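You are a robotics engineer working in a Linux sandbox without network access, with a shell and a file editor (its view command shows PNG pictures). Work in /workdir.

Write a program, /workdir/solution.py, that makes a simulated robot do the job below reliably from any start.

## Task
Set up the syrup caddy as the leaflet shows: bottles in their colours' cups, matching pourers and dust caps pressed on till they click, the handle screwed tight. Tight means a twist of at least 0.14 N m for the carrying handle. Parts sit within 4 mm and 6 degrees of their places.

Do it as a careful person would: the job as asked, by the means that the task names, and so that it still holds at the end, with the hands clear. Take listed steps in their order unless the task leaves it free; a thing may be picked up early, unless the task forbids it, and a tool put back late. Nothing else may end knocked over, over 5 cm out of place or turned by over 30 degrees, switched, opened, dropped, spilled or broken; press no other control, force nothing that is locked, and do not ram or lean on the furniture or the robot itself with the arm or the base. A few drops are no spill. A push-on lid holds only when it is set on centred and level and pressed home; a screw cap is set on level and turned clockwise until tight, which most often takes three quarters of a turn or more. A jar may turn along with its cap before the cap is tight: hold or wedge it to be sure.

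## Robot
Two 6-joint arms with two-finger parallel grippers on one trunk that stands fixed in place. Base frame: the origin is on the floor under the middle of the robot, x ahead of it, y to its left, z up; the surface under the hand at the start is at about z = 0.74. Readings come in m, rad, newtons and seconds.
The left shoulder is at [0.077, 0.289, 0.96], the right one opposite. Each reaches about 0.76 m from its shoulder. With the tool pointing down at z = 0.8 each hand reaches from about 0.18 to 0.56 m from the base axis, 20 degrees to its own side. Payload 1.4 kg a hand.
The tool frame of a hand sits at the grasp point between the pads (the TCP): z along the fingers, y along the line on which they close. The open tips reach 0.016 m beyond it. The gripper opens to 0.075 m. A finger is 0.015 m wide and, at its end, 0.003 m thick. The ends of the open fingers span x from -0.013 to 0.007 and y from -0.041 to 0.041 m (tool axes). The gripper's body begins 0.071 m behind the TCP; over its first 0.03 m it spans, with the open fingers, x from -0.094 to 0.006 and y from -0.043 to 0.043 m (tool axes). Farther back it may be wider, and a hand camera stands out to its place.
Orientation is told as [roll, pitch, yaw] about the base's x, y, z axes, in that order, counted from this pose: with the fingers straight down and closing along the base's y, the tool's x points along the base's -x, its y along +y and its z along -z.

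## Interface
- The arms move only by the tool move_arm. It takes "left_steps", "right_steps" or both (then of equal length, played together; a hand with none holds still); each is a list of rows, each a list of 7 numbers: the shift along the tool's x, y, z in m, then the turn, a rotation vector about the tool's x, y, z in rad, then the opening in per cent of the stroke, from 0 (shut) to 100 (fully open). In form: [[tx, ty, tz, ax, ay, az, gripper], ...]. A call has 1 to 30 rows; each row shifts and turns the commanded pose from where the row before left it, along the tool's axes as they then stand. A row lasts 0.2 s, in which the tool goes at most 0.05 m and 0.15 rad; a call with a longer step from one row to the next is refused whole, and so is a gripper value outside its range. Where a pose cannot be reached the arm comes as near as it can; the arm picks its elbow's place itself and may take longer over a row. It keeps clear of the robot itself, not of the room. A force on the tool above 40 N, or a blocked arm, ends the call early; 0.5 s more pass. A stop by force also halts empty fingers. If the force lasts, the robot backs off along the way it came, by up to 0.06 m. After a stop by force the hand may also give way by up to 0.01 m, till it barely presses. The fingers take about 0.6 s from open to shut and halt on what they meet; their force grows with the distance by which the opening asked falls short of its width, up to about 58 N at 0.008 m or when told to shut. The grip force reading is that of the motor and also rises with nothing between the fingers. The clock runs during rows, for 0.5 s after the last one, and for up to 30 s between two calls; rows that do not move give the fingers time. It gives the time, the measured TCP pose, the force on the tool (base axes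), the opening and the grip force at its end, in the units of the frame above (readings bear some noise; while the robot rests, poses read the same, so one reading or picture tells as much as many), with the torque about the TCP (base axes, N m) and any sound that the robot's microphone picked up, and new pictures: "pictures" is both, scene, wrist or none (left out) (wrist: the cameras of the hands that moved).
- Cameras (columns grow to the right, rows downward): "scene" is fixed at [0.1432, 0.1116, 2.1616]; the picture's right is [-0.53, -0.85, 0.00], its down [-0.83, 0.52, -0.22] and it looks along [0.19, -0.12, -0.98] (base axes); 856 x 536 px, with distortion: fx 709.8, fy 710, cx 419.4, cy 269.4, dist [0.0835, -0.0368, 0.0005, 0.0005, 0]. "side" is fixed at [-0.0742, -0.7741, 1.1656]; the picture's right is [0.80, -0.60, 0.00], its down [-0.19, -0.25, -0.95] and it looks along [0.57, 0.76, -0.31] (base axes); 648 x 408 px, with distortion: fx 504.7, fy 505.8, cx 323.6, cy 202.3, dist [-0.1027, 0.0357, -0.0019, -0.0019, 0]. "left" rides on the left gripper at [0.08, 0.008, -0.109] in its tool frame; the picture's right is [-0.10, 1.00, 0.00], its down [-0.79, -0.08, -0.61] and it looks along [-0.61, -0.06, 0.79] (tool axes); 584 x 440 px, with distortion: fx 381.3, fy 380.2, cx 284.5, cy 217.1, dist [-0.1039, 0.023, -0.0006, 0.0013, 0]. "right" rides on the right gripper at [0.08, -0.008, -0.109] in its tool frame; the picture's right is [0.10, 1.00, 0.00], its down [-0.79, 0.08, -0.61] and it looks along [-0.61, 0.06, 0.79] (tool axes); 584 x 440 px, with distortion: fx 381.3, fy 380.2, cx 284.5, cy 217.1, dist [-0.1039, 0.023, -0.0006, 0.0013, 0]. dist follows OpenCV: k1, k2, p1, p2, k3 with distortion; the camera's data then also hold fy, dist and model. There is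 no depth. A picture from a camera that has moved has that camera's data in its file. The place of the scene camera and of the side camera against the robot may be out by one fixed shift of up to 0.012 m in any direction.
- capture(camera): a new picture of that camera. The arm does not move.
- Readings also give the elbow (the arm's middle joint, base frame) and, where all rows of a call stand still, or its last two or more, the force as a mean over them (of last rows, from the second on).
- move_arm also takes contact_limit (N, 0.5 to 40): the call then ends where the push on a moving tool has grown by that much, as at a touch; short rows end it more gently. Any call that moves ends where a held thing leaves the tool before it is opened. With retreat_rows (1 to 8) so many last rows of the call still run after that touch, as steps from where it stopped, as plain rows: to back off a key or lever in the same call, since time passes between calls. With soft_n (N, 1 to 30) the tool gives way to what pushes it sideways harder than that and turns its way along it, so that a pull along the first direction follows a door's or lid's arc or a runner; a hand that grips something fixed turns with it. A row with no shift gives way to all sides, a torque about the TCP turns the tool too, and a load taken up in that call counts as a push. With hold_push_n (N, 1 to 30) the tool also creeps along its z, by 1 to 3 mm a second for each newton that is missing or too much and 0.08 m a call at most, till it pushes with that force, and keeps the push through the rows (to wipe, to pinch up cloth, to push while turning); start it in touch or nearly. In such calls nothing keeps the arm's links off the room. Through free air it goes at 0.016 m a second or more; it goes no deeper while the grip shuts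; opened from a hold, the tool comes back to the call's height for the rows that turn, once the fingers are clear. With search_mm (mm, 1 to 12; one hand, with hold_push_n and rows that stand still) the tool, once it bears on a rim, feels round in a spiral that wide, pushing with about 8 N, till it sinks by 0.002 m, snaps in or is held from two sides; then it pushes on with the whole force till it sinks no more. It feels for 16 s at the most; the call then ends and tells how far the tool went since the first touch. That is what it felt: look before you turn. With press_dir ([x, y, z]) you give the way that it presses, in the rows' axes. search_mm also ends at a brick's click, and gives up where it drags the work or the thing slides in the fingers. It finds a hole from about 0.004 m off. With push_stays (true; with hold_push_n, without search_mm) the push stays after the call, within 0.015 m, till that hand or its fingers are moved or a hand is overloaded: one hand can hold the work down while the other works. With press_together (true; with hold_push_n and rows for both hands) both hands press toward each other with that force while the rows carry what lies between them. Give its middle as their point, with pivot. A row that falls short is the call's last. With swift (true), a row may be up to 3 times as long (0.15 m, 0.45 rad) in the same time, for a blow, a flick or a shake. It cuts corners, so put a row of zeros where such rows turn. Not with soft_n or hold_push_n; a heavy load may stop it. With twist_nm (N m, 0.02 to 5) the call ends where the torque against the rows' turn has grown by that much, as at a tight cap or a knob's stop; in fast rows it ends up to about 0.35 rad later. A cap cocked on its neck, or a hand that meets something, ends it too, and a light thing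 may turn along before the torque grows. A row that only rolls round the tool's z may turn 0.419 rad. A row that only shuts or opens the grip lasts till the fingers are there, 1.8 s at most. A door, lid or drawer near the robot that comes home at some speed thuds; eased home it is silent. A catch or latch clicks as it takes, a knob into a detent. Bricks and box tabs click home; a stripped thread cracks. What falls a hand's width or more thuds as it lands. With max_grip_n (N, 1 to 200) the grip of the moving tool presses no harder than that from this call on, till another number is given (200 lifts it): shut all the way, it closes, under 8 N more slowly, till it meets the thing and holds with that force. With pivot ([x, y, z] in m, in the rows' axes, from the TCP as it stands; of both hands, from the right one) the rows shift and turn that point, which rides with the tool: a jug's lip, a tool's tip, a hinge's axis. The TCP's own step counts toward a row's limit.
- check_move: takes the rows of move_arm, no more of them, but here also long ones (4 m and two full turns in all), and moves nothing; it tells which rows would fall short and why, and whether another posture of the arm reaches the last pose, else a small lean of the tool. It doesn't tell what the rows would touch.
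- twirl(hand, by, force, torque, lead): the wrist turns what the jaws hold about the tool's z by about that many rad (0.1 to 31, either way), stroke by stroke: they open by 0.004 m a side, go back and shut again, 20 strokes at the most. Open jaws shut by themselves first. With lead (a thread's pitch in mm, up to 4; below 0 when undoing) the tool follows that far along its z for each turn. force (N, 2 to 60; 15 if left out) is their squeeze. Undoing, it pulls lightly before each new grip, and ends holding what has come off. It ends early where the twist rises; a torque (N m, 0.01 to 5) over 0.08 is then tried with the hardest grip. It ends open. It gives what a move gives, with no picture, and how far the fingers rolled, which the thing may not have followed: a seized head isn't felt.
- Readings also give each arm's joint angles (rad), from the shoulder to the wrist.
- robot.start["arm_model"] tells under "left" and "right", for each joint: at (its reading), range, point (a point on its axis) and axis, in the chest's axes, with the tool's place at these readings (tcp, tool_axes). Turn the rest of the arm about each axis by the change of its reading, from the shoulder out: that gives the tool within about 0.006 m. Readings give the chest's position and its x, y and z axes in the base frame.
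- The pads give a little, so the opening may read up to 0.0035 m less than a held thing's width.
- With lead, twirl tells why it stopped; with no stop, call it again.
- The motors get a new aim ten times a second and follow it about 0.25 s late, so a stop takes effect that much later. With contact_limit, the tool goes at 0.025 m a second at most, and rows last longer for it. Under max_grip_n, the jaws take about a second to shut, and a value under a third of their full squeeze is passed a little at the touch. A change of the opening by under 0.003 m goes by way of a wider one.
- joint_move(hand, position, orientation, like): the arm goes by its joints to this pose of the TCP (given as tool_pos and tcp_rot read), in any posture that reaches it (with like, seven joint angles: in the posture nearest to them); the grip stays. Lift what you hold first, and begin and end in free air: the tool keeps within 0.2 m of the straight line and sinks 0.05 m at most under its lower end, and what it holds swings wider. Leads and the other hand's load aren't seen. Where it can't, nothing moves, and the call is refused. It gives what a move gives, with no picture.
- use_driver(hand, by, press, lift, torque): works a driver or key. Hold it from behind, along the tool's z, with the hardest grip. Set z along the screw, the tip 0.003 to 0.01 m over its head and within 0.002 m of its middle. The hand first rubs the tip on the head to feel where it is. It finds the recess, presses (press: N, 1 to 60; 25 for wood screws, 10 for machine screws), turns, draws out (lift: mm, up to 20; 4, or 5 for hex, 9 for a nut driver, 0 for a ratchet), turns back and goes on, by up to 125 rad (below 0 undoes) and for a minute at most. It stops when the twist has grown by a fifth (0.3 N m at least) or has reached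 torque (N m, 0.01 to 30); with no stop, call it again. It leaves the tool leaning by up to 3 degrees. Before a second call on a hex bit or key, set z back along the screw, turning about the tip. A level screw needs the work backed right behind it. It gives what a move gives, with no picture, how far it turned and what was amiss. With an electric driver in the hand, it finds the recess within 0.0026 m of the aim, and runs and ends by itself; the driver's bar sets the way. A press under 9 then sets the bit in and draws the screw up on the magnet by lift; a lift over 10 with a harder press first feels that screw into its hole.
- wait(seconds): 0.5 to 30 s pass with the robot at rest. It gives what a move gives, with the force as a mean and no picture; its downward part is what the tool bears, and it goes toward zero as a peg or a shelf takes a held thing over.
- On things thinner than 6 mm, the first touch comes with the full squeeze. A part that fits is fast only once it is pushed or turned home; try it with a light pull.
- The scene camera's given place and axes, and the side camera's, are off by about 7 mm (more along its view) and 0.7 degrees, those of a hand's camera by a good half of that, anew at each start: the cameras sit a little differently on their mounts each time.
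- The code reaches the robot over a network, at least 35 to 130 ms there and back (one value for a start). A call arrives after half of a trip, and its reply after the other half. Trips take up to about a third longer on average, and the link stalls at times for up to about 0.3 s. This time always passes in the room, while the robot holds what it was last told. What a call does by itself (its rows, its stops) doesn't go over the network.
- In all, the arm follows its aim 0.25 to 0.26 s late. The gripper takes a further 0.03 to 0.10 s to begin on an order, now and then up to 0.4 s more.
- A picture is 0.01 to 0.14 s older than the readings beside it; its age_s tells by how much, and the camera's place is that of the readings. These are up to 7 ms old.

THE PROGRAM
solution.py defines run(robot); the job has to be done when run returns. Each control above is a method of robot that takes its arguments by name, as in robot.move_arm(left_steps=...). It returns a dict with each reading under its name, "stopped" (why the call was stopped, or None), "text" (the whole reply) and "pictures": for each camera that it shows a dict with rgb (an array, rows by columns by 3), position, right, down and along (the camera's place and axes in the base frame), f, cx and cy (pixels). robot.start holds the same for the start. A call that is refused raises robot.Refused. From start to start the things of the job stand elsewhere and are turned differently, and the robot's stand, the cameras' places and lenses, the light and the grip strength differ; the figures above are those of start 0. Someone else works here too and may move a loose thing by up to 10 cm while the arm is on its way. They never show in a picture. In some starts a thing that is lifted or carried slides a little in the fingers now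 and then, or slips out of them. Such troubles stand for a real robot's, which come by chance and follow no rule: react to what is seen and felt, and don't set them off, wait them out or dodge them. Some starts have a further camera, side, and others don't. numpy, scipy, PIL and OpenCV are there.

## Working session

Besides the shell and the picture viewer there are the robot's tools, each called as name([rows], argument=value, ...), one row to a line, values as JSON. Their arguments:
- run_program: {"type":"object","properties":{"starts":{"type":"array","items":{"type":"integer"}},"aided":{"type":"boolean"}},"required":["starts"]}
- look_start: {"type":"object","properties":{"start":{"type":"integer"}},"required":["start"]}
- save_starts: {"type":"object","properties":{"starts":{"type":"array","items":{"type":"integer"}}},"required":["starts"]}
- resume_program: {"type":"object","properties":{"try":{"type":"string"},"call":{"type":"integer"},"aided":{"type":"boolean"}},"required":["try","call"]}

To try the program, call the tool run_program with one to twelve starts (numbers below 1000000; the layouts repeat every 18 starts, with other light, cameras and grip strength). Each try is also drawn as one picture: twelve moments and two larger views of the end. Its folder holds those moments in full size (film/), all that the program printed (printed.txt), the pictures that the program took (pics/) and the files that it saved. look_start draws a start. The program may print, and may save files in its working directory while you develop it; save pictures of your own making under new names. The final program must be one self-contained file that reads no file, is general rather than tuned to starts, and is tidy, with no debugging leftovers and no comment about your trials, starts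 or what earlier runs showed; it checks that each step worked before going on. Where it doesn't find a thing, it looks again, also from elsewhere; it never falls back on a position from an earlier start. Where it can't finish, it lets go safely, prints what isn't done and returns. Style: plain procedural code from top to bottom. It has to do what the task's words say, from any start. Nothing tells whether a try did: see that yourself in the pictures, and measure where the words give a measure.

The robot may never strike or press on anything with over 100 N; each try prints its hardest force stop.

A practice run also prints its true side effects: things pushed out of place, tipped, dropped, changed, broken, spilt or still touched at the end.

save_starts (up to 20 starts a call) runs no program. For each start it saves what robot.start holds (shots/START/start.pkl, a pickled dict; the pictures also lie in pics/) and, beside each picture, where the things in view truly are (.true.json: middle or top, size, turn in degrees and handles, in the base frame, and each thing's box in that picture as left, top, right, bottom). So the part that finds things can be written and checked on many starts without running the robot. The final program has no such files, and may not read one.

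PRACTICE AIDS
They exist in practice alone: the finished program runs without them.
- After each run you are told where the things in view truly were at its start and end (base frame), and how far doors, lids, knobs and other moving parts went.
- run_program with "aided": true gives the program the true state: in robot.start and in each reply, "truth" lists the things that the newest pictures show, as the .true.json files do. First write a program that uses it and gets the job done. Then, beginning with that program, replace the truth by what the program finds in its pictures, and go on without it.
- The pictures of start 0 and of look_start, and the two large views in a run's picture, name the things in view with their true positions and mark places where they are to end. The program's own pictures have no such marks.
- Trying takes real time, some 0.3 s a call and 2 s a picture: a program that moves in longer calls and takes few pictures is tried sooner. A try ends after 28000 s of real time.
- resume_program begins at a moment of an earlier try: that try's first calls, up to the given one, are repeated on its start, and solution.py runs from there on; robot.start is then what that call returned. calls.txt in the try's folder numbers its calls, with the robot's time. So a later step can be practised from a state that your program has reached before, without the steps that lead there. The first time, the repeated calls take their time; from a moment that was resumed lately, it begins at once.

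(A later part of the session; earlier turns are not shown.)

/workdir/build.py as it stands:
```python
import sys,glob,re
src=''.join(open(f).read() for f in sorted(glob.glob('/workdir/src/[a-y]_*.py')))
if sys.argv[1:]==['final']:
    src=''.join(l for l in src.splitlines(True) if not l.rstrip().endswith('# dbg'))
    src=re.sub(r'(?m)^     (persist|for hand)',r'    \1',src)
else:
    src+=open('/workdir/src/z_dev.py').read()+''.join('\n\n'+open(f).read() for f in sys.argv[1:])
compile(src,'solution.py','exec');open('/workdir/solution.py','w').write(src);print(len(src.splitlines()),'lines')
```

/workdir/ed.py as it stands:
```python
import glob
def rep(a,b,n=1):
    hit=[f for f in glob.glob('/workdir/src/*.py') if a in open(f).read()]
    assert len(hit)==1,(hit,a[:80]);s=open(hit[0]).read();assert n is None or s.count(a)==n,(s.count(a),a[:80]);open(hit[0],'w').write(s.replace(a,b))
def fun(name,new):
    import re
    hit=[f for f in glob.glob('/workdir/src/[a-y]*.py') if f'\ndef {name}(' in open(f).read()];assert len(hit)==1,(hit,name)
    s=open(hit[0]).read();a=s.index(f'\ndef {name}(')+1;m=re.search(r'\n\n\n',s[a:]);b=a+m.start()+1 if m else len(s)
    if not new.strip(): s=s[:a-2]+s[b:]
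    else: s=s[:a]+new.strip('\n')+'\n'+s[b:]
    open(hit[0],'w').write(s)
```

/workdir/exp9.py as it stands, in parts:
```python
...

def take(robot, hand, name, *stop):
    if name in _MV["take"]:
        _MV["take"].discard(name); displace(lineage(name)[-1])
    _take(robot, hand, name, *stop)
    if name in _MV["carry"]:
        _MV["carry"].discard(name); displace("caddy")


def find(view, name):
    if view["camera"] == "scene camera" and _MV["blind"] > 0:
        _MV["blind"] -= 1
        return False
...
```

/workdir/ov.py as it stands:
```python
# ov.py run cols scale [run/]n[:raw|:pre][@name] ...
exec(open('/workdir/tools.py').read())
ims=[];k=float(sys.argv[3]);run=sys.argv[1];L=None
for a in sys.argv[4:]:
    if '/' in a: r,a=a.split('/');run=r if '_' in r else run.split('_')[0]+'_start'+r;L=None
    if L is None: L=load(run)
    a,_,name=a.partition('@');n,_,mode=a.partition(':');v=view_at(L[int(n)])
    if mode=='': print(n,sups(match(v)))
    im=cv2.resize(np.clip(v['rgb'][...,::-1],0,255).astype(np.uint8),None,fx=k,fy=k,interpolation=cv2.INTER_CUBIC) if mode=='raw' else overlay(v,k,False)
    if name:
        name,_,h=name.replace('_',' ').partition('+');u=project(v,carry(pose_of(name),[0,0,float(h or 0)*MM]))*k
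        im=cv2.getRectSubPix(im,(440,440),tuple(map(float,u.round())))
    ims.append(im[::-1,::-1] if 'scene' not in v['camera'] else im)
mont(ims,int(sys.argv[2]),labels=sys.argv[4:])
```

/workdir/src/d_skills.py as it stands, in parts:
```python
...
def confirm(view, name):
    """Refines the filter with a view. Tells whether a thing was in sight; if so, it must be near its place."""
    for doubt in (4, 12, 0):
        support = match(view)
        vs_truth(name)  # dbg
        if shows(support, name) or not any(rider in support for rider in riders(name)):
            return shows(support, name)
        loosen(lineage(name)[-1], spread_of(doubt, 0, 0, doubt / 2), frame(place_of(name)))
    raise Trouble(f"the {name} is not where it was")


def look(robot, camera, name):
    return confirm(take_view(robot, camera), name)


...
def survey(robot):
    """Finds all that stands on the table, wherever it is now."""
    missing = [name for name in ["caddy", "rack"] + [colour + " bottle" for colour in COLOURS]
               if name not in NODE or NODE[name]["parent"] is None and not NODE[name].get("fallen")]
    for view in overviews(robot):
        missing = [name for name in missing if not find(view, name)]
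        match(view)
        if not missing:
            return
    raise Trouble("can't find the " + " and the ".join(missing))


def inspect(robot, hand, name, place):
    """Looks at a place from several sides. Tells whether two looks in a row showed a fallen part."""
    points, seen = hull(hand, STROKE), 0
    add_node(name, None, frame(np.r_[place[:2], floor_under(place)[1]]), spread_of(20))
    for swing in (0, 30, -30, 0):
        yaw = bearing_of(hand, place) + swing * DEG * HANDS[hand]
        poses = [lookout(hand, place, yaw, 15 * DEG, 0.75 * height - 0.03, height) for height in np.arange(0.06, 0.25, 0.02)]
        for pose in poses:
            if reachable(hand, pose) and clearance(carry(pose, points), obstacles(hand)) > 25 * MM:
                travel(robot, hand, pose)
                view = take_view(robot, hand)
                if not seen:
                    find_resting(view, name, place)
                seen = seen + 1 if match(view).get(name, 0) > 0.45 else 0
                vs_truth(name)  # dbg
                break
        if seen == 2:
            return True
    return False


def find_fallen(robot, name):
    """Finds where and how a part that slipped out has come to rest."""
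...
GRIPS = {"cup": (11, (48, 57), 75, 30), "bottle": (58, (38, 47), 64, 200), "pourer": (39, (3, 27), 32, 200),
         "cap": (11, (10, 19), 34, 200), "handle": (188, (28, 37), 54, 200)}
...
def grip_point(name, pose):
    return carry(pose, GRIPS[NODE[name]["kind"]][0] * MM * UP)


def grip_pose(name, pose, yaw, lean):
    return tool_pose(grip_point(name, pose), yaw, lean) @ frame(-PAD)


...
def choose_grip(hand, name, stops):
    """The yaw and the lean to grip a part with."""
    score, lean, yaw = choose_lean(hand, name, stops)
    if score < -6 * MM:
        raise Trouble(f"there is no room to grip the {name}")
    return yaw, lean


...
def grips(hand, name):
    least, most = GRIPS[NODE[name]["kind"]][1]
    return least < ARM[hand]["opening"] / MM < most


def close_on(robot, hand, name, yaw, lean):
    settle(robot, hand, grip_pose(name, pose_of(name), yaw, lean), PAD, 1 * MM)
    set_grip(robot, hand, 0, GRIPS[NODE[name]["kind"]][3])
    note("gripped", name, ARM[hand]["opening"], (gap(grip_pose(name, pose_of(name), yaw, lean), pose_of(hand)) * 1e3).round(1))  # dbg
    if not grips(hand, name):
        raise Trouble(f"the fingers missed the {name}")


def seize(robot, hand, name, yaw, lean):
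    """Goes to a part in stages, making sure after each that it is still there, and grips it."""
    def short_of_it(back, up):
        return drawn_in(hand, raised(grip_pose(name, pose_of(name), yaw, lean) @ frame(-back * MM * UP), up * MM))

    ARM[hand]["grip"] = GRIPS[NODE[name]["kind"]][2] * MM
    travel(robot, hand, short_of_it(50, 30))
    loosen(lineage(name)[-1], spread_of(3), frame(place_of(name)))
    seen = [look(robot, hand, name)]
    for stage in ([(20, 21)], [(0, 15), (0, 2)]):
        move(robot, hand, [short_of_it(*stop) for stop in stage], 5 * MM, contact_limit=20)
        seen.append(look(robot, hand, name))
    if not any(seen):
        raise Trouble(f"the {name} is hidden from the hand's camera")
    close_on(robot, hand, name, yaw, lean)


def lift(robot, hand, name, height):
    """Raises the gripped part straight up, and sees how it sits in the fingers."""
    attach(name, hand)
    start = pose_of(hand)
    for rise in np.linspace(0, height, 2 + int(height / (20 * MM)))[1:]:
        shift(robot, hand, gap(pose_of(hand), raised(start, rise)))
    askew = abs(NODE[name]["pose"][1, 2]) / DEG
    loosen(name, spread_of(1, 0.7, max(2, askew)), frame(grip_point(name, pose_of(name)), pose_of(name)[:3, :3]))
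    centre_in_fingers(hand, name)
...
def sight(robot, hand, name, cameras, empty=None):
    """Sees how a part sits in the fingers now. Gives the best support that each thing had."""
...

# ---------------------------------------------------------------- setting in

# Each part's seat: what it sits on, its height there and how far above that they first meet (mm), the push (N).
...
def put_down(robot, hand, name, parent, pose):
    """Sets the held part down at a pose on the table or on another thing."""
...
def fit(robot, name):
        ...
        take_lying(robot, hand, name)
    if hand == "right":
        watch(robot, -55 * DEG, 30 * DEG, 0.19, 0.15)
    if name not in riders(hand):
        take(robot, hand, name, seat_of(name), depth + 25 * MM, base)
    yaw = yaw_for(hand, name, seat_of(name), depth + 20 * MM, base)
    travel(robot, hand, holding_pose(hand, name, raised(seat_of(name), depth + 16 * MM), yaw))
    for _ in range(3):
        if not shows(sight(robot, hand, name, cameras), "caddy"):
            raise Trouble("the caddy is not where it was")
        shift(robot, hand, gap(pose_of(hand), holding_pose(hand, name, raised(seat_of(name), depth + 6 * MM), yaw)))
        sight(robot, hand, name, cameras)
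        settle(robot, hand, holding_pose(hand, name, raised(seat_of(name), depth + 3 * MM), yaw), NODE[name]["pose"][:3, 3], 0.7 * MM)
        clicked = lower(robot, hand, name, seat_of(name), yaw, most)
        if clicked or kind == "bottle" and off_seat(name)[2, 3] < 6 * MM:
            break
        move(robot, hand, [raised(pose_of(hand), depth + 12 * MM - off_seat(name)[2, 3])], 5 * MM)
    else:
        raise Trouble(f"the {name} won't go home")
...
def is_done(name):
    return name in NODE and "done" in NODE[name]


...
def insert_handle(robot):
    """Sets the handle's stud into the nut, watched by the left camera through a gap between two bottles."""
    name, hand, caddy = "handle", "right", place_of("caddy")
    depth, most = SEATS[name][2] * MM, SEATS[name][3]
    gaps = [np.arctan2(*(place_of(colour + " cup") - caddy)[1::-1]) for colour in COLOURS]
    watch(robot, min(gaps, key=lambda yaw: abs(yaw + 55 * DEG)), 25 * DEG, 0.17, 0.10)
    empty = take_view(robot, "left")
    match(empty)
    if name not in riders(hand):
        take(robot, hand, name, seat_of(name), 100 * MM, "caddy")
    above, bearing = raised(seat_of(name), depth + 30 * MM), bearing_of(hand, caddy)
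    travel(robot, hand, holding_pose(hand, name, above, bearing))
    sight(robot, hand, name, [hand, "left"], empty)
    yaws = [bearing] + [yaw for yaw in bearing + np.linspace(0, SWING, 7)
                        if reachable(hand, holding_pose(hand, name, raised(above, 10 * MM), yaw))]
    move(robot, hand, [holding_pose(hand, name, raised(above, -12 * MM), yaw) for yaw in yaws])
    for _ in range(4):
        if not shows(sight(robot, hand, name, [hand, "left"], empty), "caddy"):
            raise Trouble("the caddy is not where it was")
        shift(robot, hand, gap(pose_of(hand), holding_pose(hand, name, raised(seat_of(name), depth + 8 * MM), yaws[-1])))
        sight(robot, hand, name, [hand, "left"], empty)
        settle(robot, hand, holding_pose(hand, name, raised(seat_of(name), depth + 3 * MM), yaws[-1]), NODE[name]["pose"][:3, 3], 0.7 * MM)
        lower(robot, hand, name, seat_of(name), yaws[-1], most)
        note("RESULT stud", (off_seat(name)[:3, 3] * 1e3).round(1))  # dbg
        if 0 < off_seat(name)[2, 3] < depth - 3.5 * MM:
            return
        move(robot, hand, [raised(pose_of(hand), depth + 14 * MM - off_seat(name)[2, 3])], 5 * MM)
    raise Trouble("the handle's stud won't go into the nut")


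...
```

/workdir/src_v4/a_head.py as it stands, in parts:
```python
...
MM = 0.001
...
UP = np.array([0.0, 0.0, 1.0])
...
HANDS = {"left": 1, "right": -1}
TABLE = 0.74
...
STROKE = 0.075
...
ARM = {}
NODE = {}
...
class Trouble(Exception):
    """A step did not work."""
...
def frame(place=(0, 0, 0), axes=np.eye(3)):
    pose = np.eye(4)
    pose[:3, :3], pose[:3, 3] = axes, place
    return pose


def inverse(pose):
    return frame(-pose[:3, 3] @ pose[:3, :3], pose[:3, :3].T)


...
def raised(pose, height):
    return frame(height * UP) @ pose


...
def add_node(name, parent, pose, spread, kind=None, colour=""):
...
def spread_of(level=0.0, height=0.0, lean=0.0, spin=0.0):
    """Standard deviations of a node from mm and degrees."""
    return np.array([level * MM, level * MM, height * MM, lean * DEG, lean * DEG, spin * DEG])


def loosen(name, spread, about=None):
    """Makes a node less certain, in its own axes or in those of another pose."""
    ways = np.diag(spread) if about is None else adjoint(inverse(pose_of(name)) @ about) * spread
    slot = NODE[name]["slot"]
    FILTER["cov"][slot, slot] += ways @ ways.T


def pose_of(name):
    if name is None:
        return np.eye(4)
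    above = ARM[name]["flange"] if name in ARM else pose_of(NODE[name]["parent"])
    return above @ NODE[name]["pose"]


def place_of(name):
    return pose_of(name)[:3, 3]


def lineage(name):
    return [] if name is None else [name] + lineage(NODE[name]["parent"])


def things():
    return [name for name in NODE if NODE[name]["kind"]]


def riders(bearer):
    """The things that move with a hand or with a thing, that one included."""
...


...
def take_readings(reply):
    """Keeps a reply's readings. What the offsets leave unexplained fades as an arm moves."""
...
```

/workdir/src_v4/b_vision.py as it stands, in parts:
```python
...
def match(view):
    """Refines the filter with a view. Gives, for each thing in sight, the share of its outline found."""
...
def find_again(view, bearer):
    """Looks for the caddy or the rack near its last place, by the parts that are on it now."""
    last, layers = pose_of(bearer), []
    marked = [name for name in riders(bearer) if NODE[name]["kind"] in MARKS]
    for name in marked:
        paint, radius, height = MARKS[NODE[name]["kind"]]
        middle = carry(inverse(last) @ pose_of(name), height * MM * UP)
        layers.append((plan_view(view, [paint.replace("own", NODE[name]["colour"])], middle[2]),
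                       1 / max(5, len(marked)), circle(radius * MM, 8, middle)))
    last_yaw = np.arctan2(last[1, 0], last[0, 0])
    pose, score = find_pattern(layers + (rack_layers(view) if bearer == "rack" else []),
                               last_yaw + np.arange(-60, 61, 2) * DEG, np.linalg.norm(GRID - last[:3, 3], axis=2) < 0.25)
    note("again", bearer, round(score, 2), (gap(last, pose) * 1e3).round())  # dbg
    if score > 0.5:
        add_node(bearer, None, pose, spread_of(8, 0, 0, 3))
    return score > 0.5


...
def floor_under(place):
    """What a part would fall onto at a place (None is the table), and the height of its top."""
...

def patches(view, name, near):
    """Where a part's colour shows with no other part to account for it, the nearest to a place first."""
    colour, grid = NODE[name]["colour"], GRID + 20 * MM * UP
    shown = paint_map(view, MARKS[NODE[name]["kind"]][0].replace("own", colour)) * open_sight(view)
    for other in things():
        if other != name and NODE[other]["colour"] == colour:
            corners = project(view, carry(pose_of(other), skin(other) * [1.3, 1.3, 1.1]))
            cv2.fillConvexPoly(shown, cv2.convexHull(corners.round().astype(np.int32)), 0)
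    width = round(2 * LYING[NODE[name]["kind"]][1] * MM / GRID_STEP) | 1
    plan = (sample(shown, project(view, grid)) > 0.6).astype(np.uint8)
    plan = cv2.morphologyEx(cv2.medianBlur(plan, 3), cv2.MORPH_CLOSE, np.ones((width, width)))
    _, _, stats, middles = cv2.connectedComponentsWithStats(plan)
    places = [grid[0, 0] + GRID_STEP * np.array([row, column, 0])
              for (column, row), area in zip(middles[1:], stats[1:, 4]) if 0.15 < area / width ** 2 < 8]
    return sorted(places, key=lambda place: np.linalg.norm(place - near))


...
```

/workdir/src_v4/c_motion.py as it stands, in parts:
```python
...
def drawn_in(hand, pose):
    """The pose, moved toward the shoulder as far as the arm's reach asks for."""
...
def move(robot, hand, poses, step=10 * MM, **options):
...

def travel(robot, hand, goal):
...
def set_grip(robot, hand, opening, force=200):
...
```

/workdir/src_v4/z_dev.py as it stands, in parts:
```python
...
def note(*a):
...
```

```bash
cd /workdir && awk '$1>=450 && $1<=480' runs/019_start7/notes.txt | grep -av "FIND\|TRUTH $\| bottle " | cut -c1-190; echo ....; awk '$1>=690' runs/019_start7/notes.txt | grep -av "FIND\|TRUTH $\|  lower" | cut -c1-190 | head -50
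```

```text
452    slide 0.0 0282000000000000000000000000
452    look right 0.2s bCap9 bPou1
452    TRUTH blue cap true [435  26 991] tilt 1 est-true [-5.  -4.4  1.8] est tilt 0.8
452    in hand [ 2.9  0.  10.6] -29.8
452 way left 0 [[0.25, 0.42, 1.03]]
453 way right 0 [[0.25, -0.42, 1.03]]
456 again caddy 0.55 [ 30.  27.   0.   0.   0. 140.]
456 again rack 1.62 [-0.  1.  0.  0.  0. -0.]
456    look scene 0.3s gCap8 pCap9 rCap9 yCap8 bCup0 gCup7 pCup4 rCup9 yCup7 Han9 bPou5 gPou7 pPou3 rPou6 yPou4 Sle8
456 way left 0 [[0.305, 0.16, 0.89]]
457 way right 0 [[0.453, 0.056, 0.972]]
458    !! stopped in row 9 (right hand): the held thing left the tool; the commanded pose is now the measured one ['heard: thud', 'stopped in row 9 (right hand): the held thing left the tool
458 TROUBLE the right arm stopped: stopped in row 9 (right hand): the held thing left the tool; the commanded pose is now the measured one
462 way left 0 [[0.25, 0.42, 1.03]]
463 way right 0 [[0.25, -0.42, 1.03]]
466 again caddy 0.54 [-4. -1.  0.  0.  0. -0.]
466 again rack 1.62 [-0.  0.  0.  0.  0. -0.]
466    look scene 0.2s bCap0 gCap7 pCap9 rCap9 yCap8 bCup0 gCup6 pCup4 rCup8 yCup6 Han9 bPou5 gPou7 pPou3 rPou6 yPou4 Sle8
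468 patches [[0.409, -0.384, 0.76]] fell [ 0.311 -0.276  0.74 ]
468 way right 0 [[0.394, -0.38, 0.82]]
471 resting blue cap 0 0 9 31 69 74 75 75 74 25 23 17 7 16 12 24 52 60 58 55 53 29 25 20 7 20 15
471    look right 0.3s bCap9 gCap9 pCap9 rCap9 yCap9 gPou6 pPou7 rPou8 Sle9
471    TRUTH blue cap true [ 422 -384  748] tilt 89 est-true [-11.6  -4.6  -0.1] est tilt 88.3
471 way right 0 [[0.398, -0.374, 0.82]]
474    look right 0.3s bCap9 pCap9 rCap9 yCap9 gPou9 pPou9 rPou9
474    TRUTH blue cap true [ 422 -384  748] tilt 89 est-true [-11.2  -4.7  -0.4] est tilt 89.0
474 lay out [ 0.33  -0.26   0.748] 15 50 10
474 way right 0 [[0.405, -0.396, 0.838]]
477    look right 0.3s gBot7 pBot7 rBot8 bCap9 pCap9 rCap9 yCap9 gCup9 pCup4 rCup7 gPou9 rPou8 Sle8
477    TRUTH blue cap true [ 422 -384  748] tilt 89 est-true [-11.7  -4.6  -0.3] est tilt 89.2
480    look right 0.3s gBot8 pBot5 rBot8 Cad0 bCap9 pCap9 yCap9 gCup9 pCup5 rCup8 gPou9 rPou9 Sle8
480    TRUTH blue cap true [ 422 -384  748] tilt 89 est-true [-11.7  -4.5  -0.2] est tilt 89.3
....
720    look right 0.2s Han0
720    look right 0.2s Han0
720    look right 0.2s Han0
720 TROUBLE the handle is not where it was
722 way left 0 [[0.25, 0.42, 1.03]]
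723 way right 0 [[0.25, -0.42, 1.03]]
726 again caddy 0.68 [-12. -30.   0.   0.   0.  70.]
726 again rack 1.41 [ -6. -22.   0.   0.   0. 105.]
726    look scene 0.2s bCap9 gCap7 pCap9 rCap5 yCap8 bCup1 gCup6 pCup4 rCup8 yCup7 Han0 bPou4 gPou7 pPou4 rPou6 yPou6 Sle6
726 way left 0 [[0.413, 0.173, 0.84]]
729    look left  0.3s bBot6 gBot7 pBot6 rBot4 Cad8 bCup8 gCup7 pCup8 rCup3
729 lean handle (35, -14, 15)
729 way right 0 [[0.503, -0.413, 1.037]]
732    look right 0.2s Han0
732    look right 0.2s Han0
732    look right 0.2s Han0
732 TROUBLE the handle is not where it was
734 way left 0 [[0.25, 0.42, 1.03]]
735 way right 0 [[0.25, -0.42, 1.03]]
738 again caddy 0.68 [-2.  1.  0.  0.  0. -0.]
738 again rack 1.4 [-1.  2.  0.  0.  0.  0.]
738    look scene 0.3s bCap9 gCap7 pCap9 rCap5 yCap8 bCup1 gCup6 pCup4 rCup8 yCup7 Han0 bPou5 gPou7 pPou3 rPou6 yPou6 Sle6
738 way left 0 [[0.413, 0.173, 0.84]]
741    look left  0.3s bBot6 gBot6 pBot7 rBot4 Cad9 bCup8 gCup6 pCup8 rCup6
741 lean handle (35, -14, 15)
741 way right 0 [[0.503, -0.413, 1.037]]
744    look right 0.2s Han0
744    look right 0.2s Han0
744    look right 0.2s Han0
744 TROUBLE the handle is not where it was
746 way left 0 [[0.25, 0.42, 1.03]]
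747 way right 0 [[0.25, -0.42, 1.03]]
750 again caddy 0.67 [-2.  1.  0.  0.  0.  0.]
750 again rack 1.4 [-1.  2.  0.  0.  0. -0.]
750    look scene 0.3s bCap9 gCap7 pCap9 rCap5 yCap8 bCup1 gCup5 pCup4 rCup8 yCup7 Han0 bPou5 gPou6 pPou3 rPou6 yPou6 Sle6
750 way left 0 [[0.413, 0.173, 0.84]]
753    look left  0.3s bBot6 gBot7 pBot6 rBot5 Cad9 bCup9 gCup6 pCup8 rCup3
753 lean handle (35, -14, 15)
753 way right 0 [[0.504, -0.413, 1.037]]
756    look right 0.2s Han0
756    look right 0.2s Han0
756    look right 0.2s Han0
756 TROUBLE the handle is not where it was
757 Traceback (most recent call last):
  File "solution.py", line 1857, in run
    globals().get("experiment", _run)(robot)
    ~~~~~~~~~~~~~~~~~~~~~~~~~~~~~~~~~^^^^^^^
  File "solution.py", line 1916, in experiment
    persist(robot, screw_handle)
    ~~~~~~~^^^^^^^^^^^^^^^^^^^^^
```

```bash
cd /workdir && awk '$1>=670 && $1<=720' runs/019_start7/notes.txt | grep -av "FIND\|TRUTH $\|  lower" | cut -c1-190 | tail -22; grep -a "DISPLACE\|TROUBLE\|RESULT" runs/019_start7/notes.txt | tail -12 | cut -c1-120; grep -ah "again caddy" runs/01[6-9]*/notes.txt | awk '{print $4}' | sort -n | tr '\n' ' '; python3 ov.py 019_start7 2 1 726:raw 732:raw; grep -a " call\|^7[01]" runs/019_start7/calls.txt | tail -22 | cut -c1-100
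```

```text
720    look right 0.2s Han0
720    look right 0.2s Han0
720    look right 0.2s Han0
720 TROUBLE the handle is not where it was
447 TROUBLE the caddy is not where it was
458 TROUBLE the right arm stopped: stopped in row 9 (right hand): the held thing left the tool; the commanded pose is no
562 RESULT blue cap [np.True_, np.False_] [-1.2  0.  -0.2] 0.3
562 DISPLACE rack [-32. -12.   0.]
611 RESULT yellow cap [np.True_, np.False_] [-0.5  0.3  0.2] 0.7
614 DISPLACE rack [ 16. -31.   0.]
632 DISPLACE caddy [10. 31.  0.]
643 TROUBLE the caddy is not where it was
720 TROUBLE the handle is not where it was
732 TROUBLE the handle is not where it was
744 TROUBLE the handle is not where it was
756 TROUBLE the handle is not where it was
0.37 0.37 0.37 0.38 0.45 0.45 0.45 0.46 0.46 0.46 0.46 0.47 0.47 0.47 0.48 0.48 0.48 0.48 0.49 0.49 0.49 0.49 0.49 0.49 0.49 0.49 0.49 0.49 0.51 0.53 0.54 0.54 0.54 0.55 0.55 0.55 0.55 0.55 0.55 0.56 0.56 0.57 0.58 0.59 0.59 0.59 0.6 0.6 0.6 0.6 0.6 0.61 0.61 0.61 0.61 0.63 0.63 0.63 0.64 0.64 0.64 0.65 0.65 0.65 0.65 0.65 0.65 0.65 0.65 0.66 0.66 0.66 0.66 0.66 0.66 0.66 0.67 0.67 0.67 0.67 0.68 0.68 0.69 0.69 0.69 0.69 0.69 0.7 0.71 0.71 0.71 0.72 0.72 0.72 0.73 0.75 0.76 0.77 0.77 0.77 0.78 0.79 0.79 0.79 0.8 0.81 0.81 0.81 0.81 0.81 0.81 0.82 0.82 0.82 0.82 0.82 0.83 0.83 0.83 0.83 0.83 0.84 0.84 0.84 0.84 0.85 0.85 0.86 0.86 0.86 0.87 0.87 0.87 0.87 0.88 0.88 0.88 0.88 0.88 0.88 0.88 0.89 0.89 0.89 0.89 0.89 0.89 0.89 0.89 0.9 0.9 0.9 0.9 0.9 0.91 0.91 0.91 0.91 0.91 0.91 0.91 0.91 0.91 0.91 0.91 0.92 0.92 0.92 0.92 0.92 0.92 0.93 0.93 0.93 0.93 0.93 0.93 0.94 0.94 0.95 0.96 0.98 70 103.6 s wait
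71 103.7 s capture
700 933.3 s move_arm
701 934.3 s move_arm
702 935.4 s move_arm
703 936.4 s move_arm
704 937.4 s move_arm
705 938.5 s move_arm
706 939.5 s move_arm
707 940.5 s move_arm
708 941.6 s move_arm
709 942.6 s move_arm
710 943.6 s move_arm
711 944.6 s move_arm
712 945.6 s move_arm
713 946.7 s move_arm
714 948.0 s move_arm
715 949.0 s move_arm
716 950.2 s move_arm
717 951.5 s move_arm
718 953.9 s move_arm
719 955.0 s wait
```

View /workdir/v/a.png

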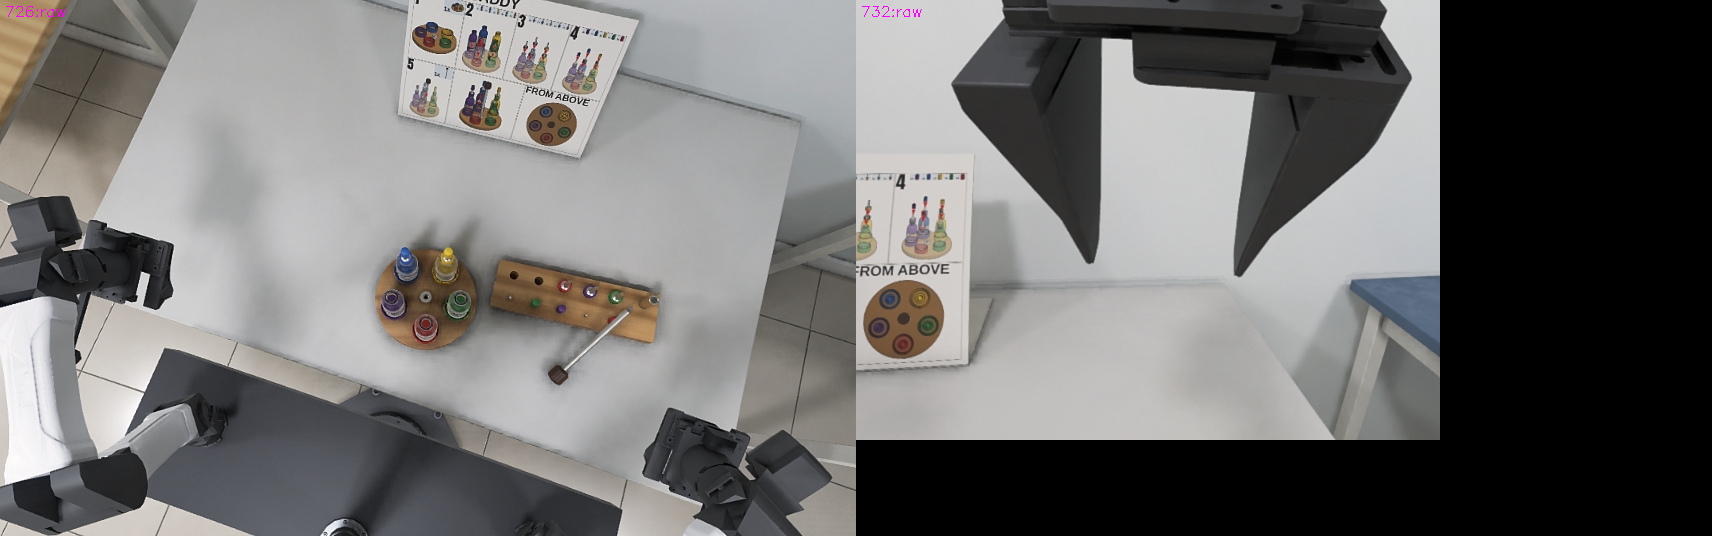

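```bash
cd /workdir && awk '$1>=614 && $1<=656' runs/019_start7/notes.txt | grep -av "FIND\|TRUTH $" | cut -c1-170 | head -48;  awk '$1>=712 && $1<=719' runs/019_start7/notes.txt | cut -c1-150; echo; awk '$1>=170 && $1<=180' runs/019_start13/notes.txt | grep -av "FIND\|TRUTH $" | cut -c1-170
```

```text
614    look left  0.3s bBot6 gBot7 pBot6 rBot1 Cad7 bCup8 gCup7 pCup8 rCup3
614 DISPLACE rack [ 16. -31.   0.]
614 lean handle (35, -18, 15)
614 way right 0 [[0.507, -0.446, 1.015]]
617    look right 0.2s Han0
617    look right 0.2s Han0
617    look right 0.2s Han9
620    look right 0.2s Han3
623    look right 0.2s Han7
624 settled 1 [ 0.4  0.4  0.5 -4.8  0.3 -2. ]
625 gripped handle 0.033 [ 0.2 -0.8 -0.7  5.4  1.6 -0. ]
632    slide 0.0 0164100000000000000000000000
632    look right 0.2s Han8
632 rod right camera [0.4 0. ] [102. 168.] 0.64 0.24
632    in hand [ 3.   0.2 10.2] -35.2
632 DISPLACE caddy [10. 31.  0.]
632 way right 0 [[0.522, -0.42, 1.096], [0.361, -0.022, 1.096], [0.412, 0.025, 1.096], [0.419, 0.032, 1.004]]
635    slide 0.0 0174000000000000000000000000
635    look right 0.2s bBot0 bCap0 yCap0 Han7 bPou0 yPou0
635 rod right camera [-0.2  0.2] [102. 168.] 0.57 0.48
637    look left  0.3s bBot0 gBot1 pBot0 rBot1 Cad0 pCap0 bCup0 gCup0 pCup0 rCup0
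637 rod left camera [0.8 0.8] [15. 48.] 0.51 0.32
637    in hand [3.3 0.9 9.8] -35.3
641    slide 1.5 0003000000000000000000000000
641    look right 0.3s bBot1 pBot0 bCap0 yCap0 Han7 bPou0
641 rod right camera [0.6 0.8] [102. 168.] 0.71 0.66
643    look left  0.3s bBot0 gBot0 pBot0 rBot1 Cad0 pCap0 bCup0 gCup0 pCup0 rCup0
643 rod left camera [0.4 0.4] [15. 60.] 0.6 0.39
643    in hand [ 4.1  0.9 11.2] -35.3
643 TROUBLE the caddy is not where it was
648    slide 0.0 0000000000000000000000000000
648    look right 0.2s bCap0 bPou0
648 rod right camera [0.6 0.8] [102. 153.] 0.67 0.63
648    in hand [ 4.1  0.9 11.2] -35.3
648 way right 0.07 [[0.382, 0.0, 1.101], [0.363, -0.03, 1.092], [0.534, -0.402, 1.062], [0.525, -0.4, 1.039]]
651    look right 0.2s Han4
652   lower [-0.6 -2.5 92.7] tilt 0.8 push 0.6 F [ 1.2 -0.2 -1.4] lag [  4.5   0.6   6.6 -10.4 -26.9   1.5] 0.033
653   lower [-0.2 -1.8 91.4] tilt 0.7 push 0.8 F [ 1.3  0.1 -0.9] lag [  4.9   0.1   6.7  -8.6 -28.    3.8] 0.033
654   lower [-0.6 -1.6 91.4] tilt 0.7 push 0.4 F [ 0.4 -0.4 -1. ] lag [  5.3  -0.3   5.5  -8.7 -29.5   2.9] 0.033
655   lower [ 0.2 -0.6 91.1] tilt 0.6 push 0.0 F [ 1.1 -0.3 -1.2] lag [  5.1   0.4   4.6  -9.5 -29.9   4.4] 0.033
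656   lower [-0.1 -1.4 89.4] tilt 0.7 push 0.5 F [ 1.9 -0.8 -0.7] lag [  5.7   0.1   5.1  -9.4 -32.    5.9] 0.033
712   lower [ 0.1 -1.3 23.2] tilt 0.7 push -0.3 F [ 0.8 -0.8 -1.5] lag [  6.7   0.8   4.   -7.7 -27.3   1.6] 0.033
713   lower [ 0.1 -0.8 22.7] tilt 0.6 push 2.8 F [1.6 0.1 1.6] lag [  6.7   0.9   3.3  -8.4 -27.7   3.6] 0.033
714   lower [-0.9 -1.4 22.1] tilt 0.6 push 2.1 F [ 0.7 -0.3  0.9] lag [ 4.   0.6 -1.1 -5.4 -6.6  2.8] 0.033
715   lower [-0.5 -1.5 21.8] tilt 0.7 push 4.2 F [ 0.2 -0.5  3. ] lag [ 4.5  0.7 -1.9 -6.4 -8.4  4.4] 0.033

170    slide -1.5 2651000000000000000001220000
170    look left  0.2s gBot8 pBot8
170    TRUTH green bottle true [608 297 829] tilt 0 est-true [-8.   4.8  0.9] est tilt 0.2
170    in hand [ 1.8 -0.   9.2] -19.5
170 DISPLACE caddy [33. 16.  0.]
170 way left 0.02 [[0.599, 0.301, 0.887], [0.373, 0.001, 0.887], [0.424, -0.048, 0.887], [0.424, -0.048, 0.867]]
173    slide 0.0 0273100000000000000000012000
173    look left  0.3s bBot0 gBot7 yBot0 Cad0 bCap9 gCap9 pCap9 bCup0 gCup0 pCup0 rCup0 yCup0 bPou8 pPou8 rPou9
173    TRUTH green bottle true [428 -46 860] tilt 1 est-true [-9.4  2.4  1.5] est tilt 1.5
173    in hand [ 1.9 -0.   9.5] -19.6
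173 TROUBLE the caddy is not where it was
178    slide 0.0 0283000000000000000000111000
178    look left  0.2s bBot0 gBot7 yBot0 Cad0 bCap9 gCap9 pCap9 bCup0 gCup0 pCup0 yCup0 bPou8 pPou8 rPou8 yPou8
178    TRUTH green bottle true [426 -44 890] tilt 2 est-true [-8.8  2.2  1.5] est tilt 1.9
178    in hand [ 1.8 -0.1  9.6] -19.6
178 way left 0 [[0.25, 0.42, 1.03]]
```

```bash
cd /workdir && python3 - <<'E'
from ed import *
fun('shows','''
def shows(support, name, if_hidden=False):
    """Whether a thing, with all that rides on it, was seen where it should be."""
    shares = [support[rider] for rider in riders(name) if rider in support]
    return np.mean(shares) > 0.2 if shares else if_hidden
''')
rep('''        if shows(support, name) or not any(rider in support for rider in riders(name)):
''','''        if shows(support, name, if_hidden=True):
''')
rep('''        missing = [name for name in missing if not find(view, name)]
        match(view)
''','''        found = [name for name in missing if find(view, name)]
        support = match(view)
        missing = [name for name in missing if name not in found or not shows(support, name, if_hidden=True)]
''')
rep('''    if score > 0.5:
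        add_node(bearer, None, pose, spread_of(8, 0, 0, 3))
    return score > 0.5
''','''    if score > 0.33:
        add_node(bearer, None, pose, spread_of(8, 0, 0, 3))
    return score > 0.33
''')
fun('seize','''
def seize(robot, hand, name, yaw, lean):
    """Goes to a part in stages, making sure after each that it is still there, and grips it."""
    def short_of_it(back, up):
        return drawn_in(hand, raised(grip_pose(name, pose_of(name), yaw, lean) @ frame(-back * MM * UP), up * MM))

    def check(leeway):
        before = grip_point(name, inverse(pose_of(hand)) @ pose_of(name))
        shown = look(robot, hand, name)
        note("jump", name, round(leeway * 1e3), round(np.linalg.norm(grip_point(name, inverse(pose_of(hand)) @ pose_of(name)) - before) * 1e3, 1))  # dbg
        if np.linalg.norm(grip_point(name, inverse(pose_of(hand)) @ pose_of(name)) - before) > leeway:
            raise Trouble(f"the {name} has been moved")
        return shown

    ARM[hand]["grip"] = GRIPS[NODE[name]["kind"]][2] * MM
    travel(robot, hand, short_of_it(50, 30))
    loosen(lineage(name)[-1], spread_of(3), frame(place_of(name)))
    seen = [check(25 * MM)]
    for stage in ([(50, 30), (20, 21)], [(20, 21), (0, 15), (0, 2)]):
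        move(robot, hand, [short_of_it(*stop) for stop in stage], 5 * MM, contact_limit=20)
        seen.append(check(10 * MM))
    if not any(seen):
        raise Trouble(f"the {name} is hidden from the hand's camera")
    close_on(robot, hand, name, yaw, lean)
''')
fun('take','''
def take(robot, hand, name, *stop):
    """Lifts a standing part off its place, held in a way that suits its next stop."""
    node, height = NODE[name], 95 * MM if name == "handle" else 30 * MM
    grip = choose_grip(hand, name, [(pose_of(name), height + 10 * MM, node["parent"]), stop])
    # A part that is missed twice in a row counts as fallen, so that it is searched for.
    node.update(home=(node["parent"], node["pose"]), fallen=node.get("missed") and name != "handle", missed=True)
    seize(robot, hand, name, *grip)
    node.update(home=(node["parent"], node["pose"]), fallen=False, missed=False)
    lift(robot, hand, name, height)
''')
rep('''# ---------------------------------------------------------------- setting in
''','''def sight_over_caddy(robot, *details):
    if not shows(sight(robot, *details), "caddy"):
        raise Trouble("the caddy is not where it was")


# ---------------------------------------------------------------- setting in
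''')
rep('''        if not shows(sight(robot, hand, name, cameras), "caddy"):
            raise Trouble("the caddy is not where it was")
''','''        sight_over_caddy(robot, hand, name, cameras)
''')
rep('''        sight(robot, hand, name, cameras)
        settle''','''        sight_over_caddy(robot, hand, name, cameras)
        settle''')
rep('''        if not shows(sight(robot, hand, name, [hand, "left"], empty), "caddy"):
            raise Trouble("the caddy is not where it was")
''','''        sight(robot, hand, name, [hand, "left"], empty)
''')
rep('''    sight(robot, hand, name, [hand, "left"], empty)''','''    sight_over_caddy(robot, hand, name, [hand, "left"], empty)''',3)
fun('recover','''
def check_load(robot, hand, name):
    """Keeps a part that is still held well, puts one back that has shifted, and notes one that is gone."""
    if grips(hand, name):
        move(robot, hand, [drawn_in(hand, raised(pose_of(hand), 30 * MM))], 5 * MM)
        try:
            sight(robot, hand, name, [hand])
        except Trouble:
            if name != "handle":
                put_down(robot, hand, name, *NODE[name]["home"])
    elif name == "handle":
        add_node(name, *NODE[name]["home"], spread_of(1, 1, 1))
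    else:
        add_node(name, None, on_floor(place_of(name)), spread_of(20))
        NODE[name]["fallen"] = True


def recover(robot):
    """Frees the hands of all that they don't hold well, raises them, and looks the table over anew."""
    take_readings(robot.wait(seconds=1))
    for hand, arm in ARM.items():
        for name in riders(hand):
            check_load(robot, hand, name)
        if arm["grip"] == 0 and not riders(hand):
            set_grip(robot, hand, min(STROKE, arm["opening"] + 35 * MM))
            move(robot, hand, [drawn_in(hand, raised(pose_of(hand), 30 * MM))], 5 * MM)
        if place_of(hand)[2] < TABLE + 0.14:
            travel(robot, hand, drawn_in(hand, raised(pose_of(hand), TABLE + 0.16 - place_of(hand)[2])))
    survey(robot)
    for name in things():
        if NODE[name].get("fallen") and NODE[name]["parent"] not in HANDS and not is_done(name):
            find_fallen(robot, name)
''')
rep('''def patches(view, name, near):''','''def on_floor(place):
    return frame(np.r_[place[:2], floor_under(place)[1]])


def patches(view, name, near):''')
rep('''    add_node(name, None, frame(np.r_[place[:2], floor_under(place)[1]]), spread_of(20))
''','''    add_node(name, None, on_floor(place), spread_of(20))
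''')
E
grep -ah "   look" runs/018_start40/notes.txt | wc -l
# how low does the caddy's support get in the second sight of each fit?
python3 - <<'E'
import glob,re,numpy as np
lo=[]
for f in sorted(glob.glob('/workdir/runs/01[78]_*/notes.txt')):
    L=open(f,errors='ignore').read().split('\n');cur={}
    for i,l in enumerate(L):
        if '   slide' in l: cur={}
        if '   look' in l:
            for k,v in re.findall(r'(\w+?)(\d)\b',l.split('s ',1)[1] if 's ' in l else ''): cur[k]=max(cur.get(k,0),int(v))
        if 'in hand' in l and 'settled' in L[i+1]:
            v=[x+.5 for k,x in cur.items() if k=='Cad' or k.endswith('Cup')]
            lo.append((round(np.mean(v) if v else -1,1),f[14:26],l.split()[0]))
print(sorted(lo)[:8],len(lo))
E
```

```text
171
[(np.float64(6.7), '018_start40/', '796'), (np.float64(6.9), '017_start30/', '785'), (np.float64(6.9), '017_start36/', '867'), (np.float64(7.1), '017_start27/', '772'), (np.float64(7.1), '017_start35/', '784'), (np.float64(7.1), '018_start42/', '814'), (np.float64(7.3), '017_start27/', '375'), (np.float64(7.3), '017_start31/', '755')] 324
```

```bash
cd /workdir && python3 build.py exp9.py
```

```text
1945 lines
```

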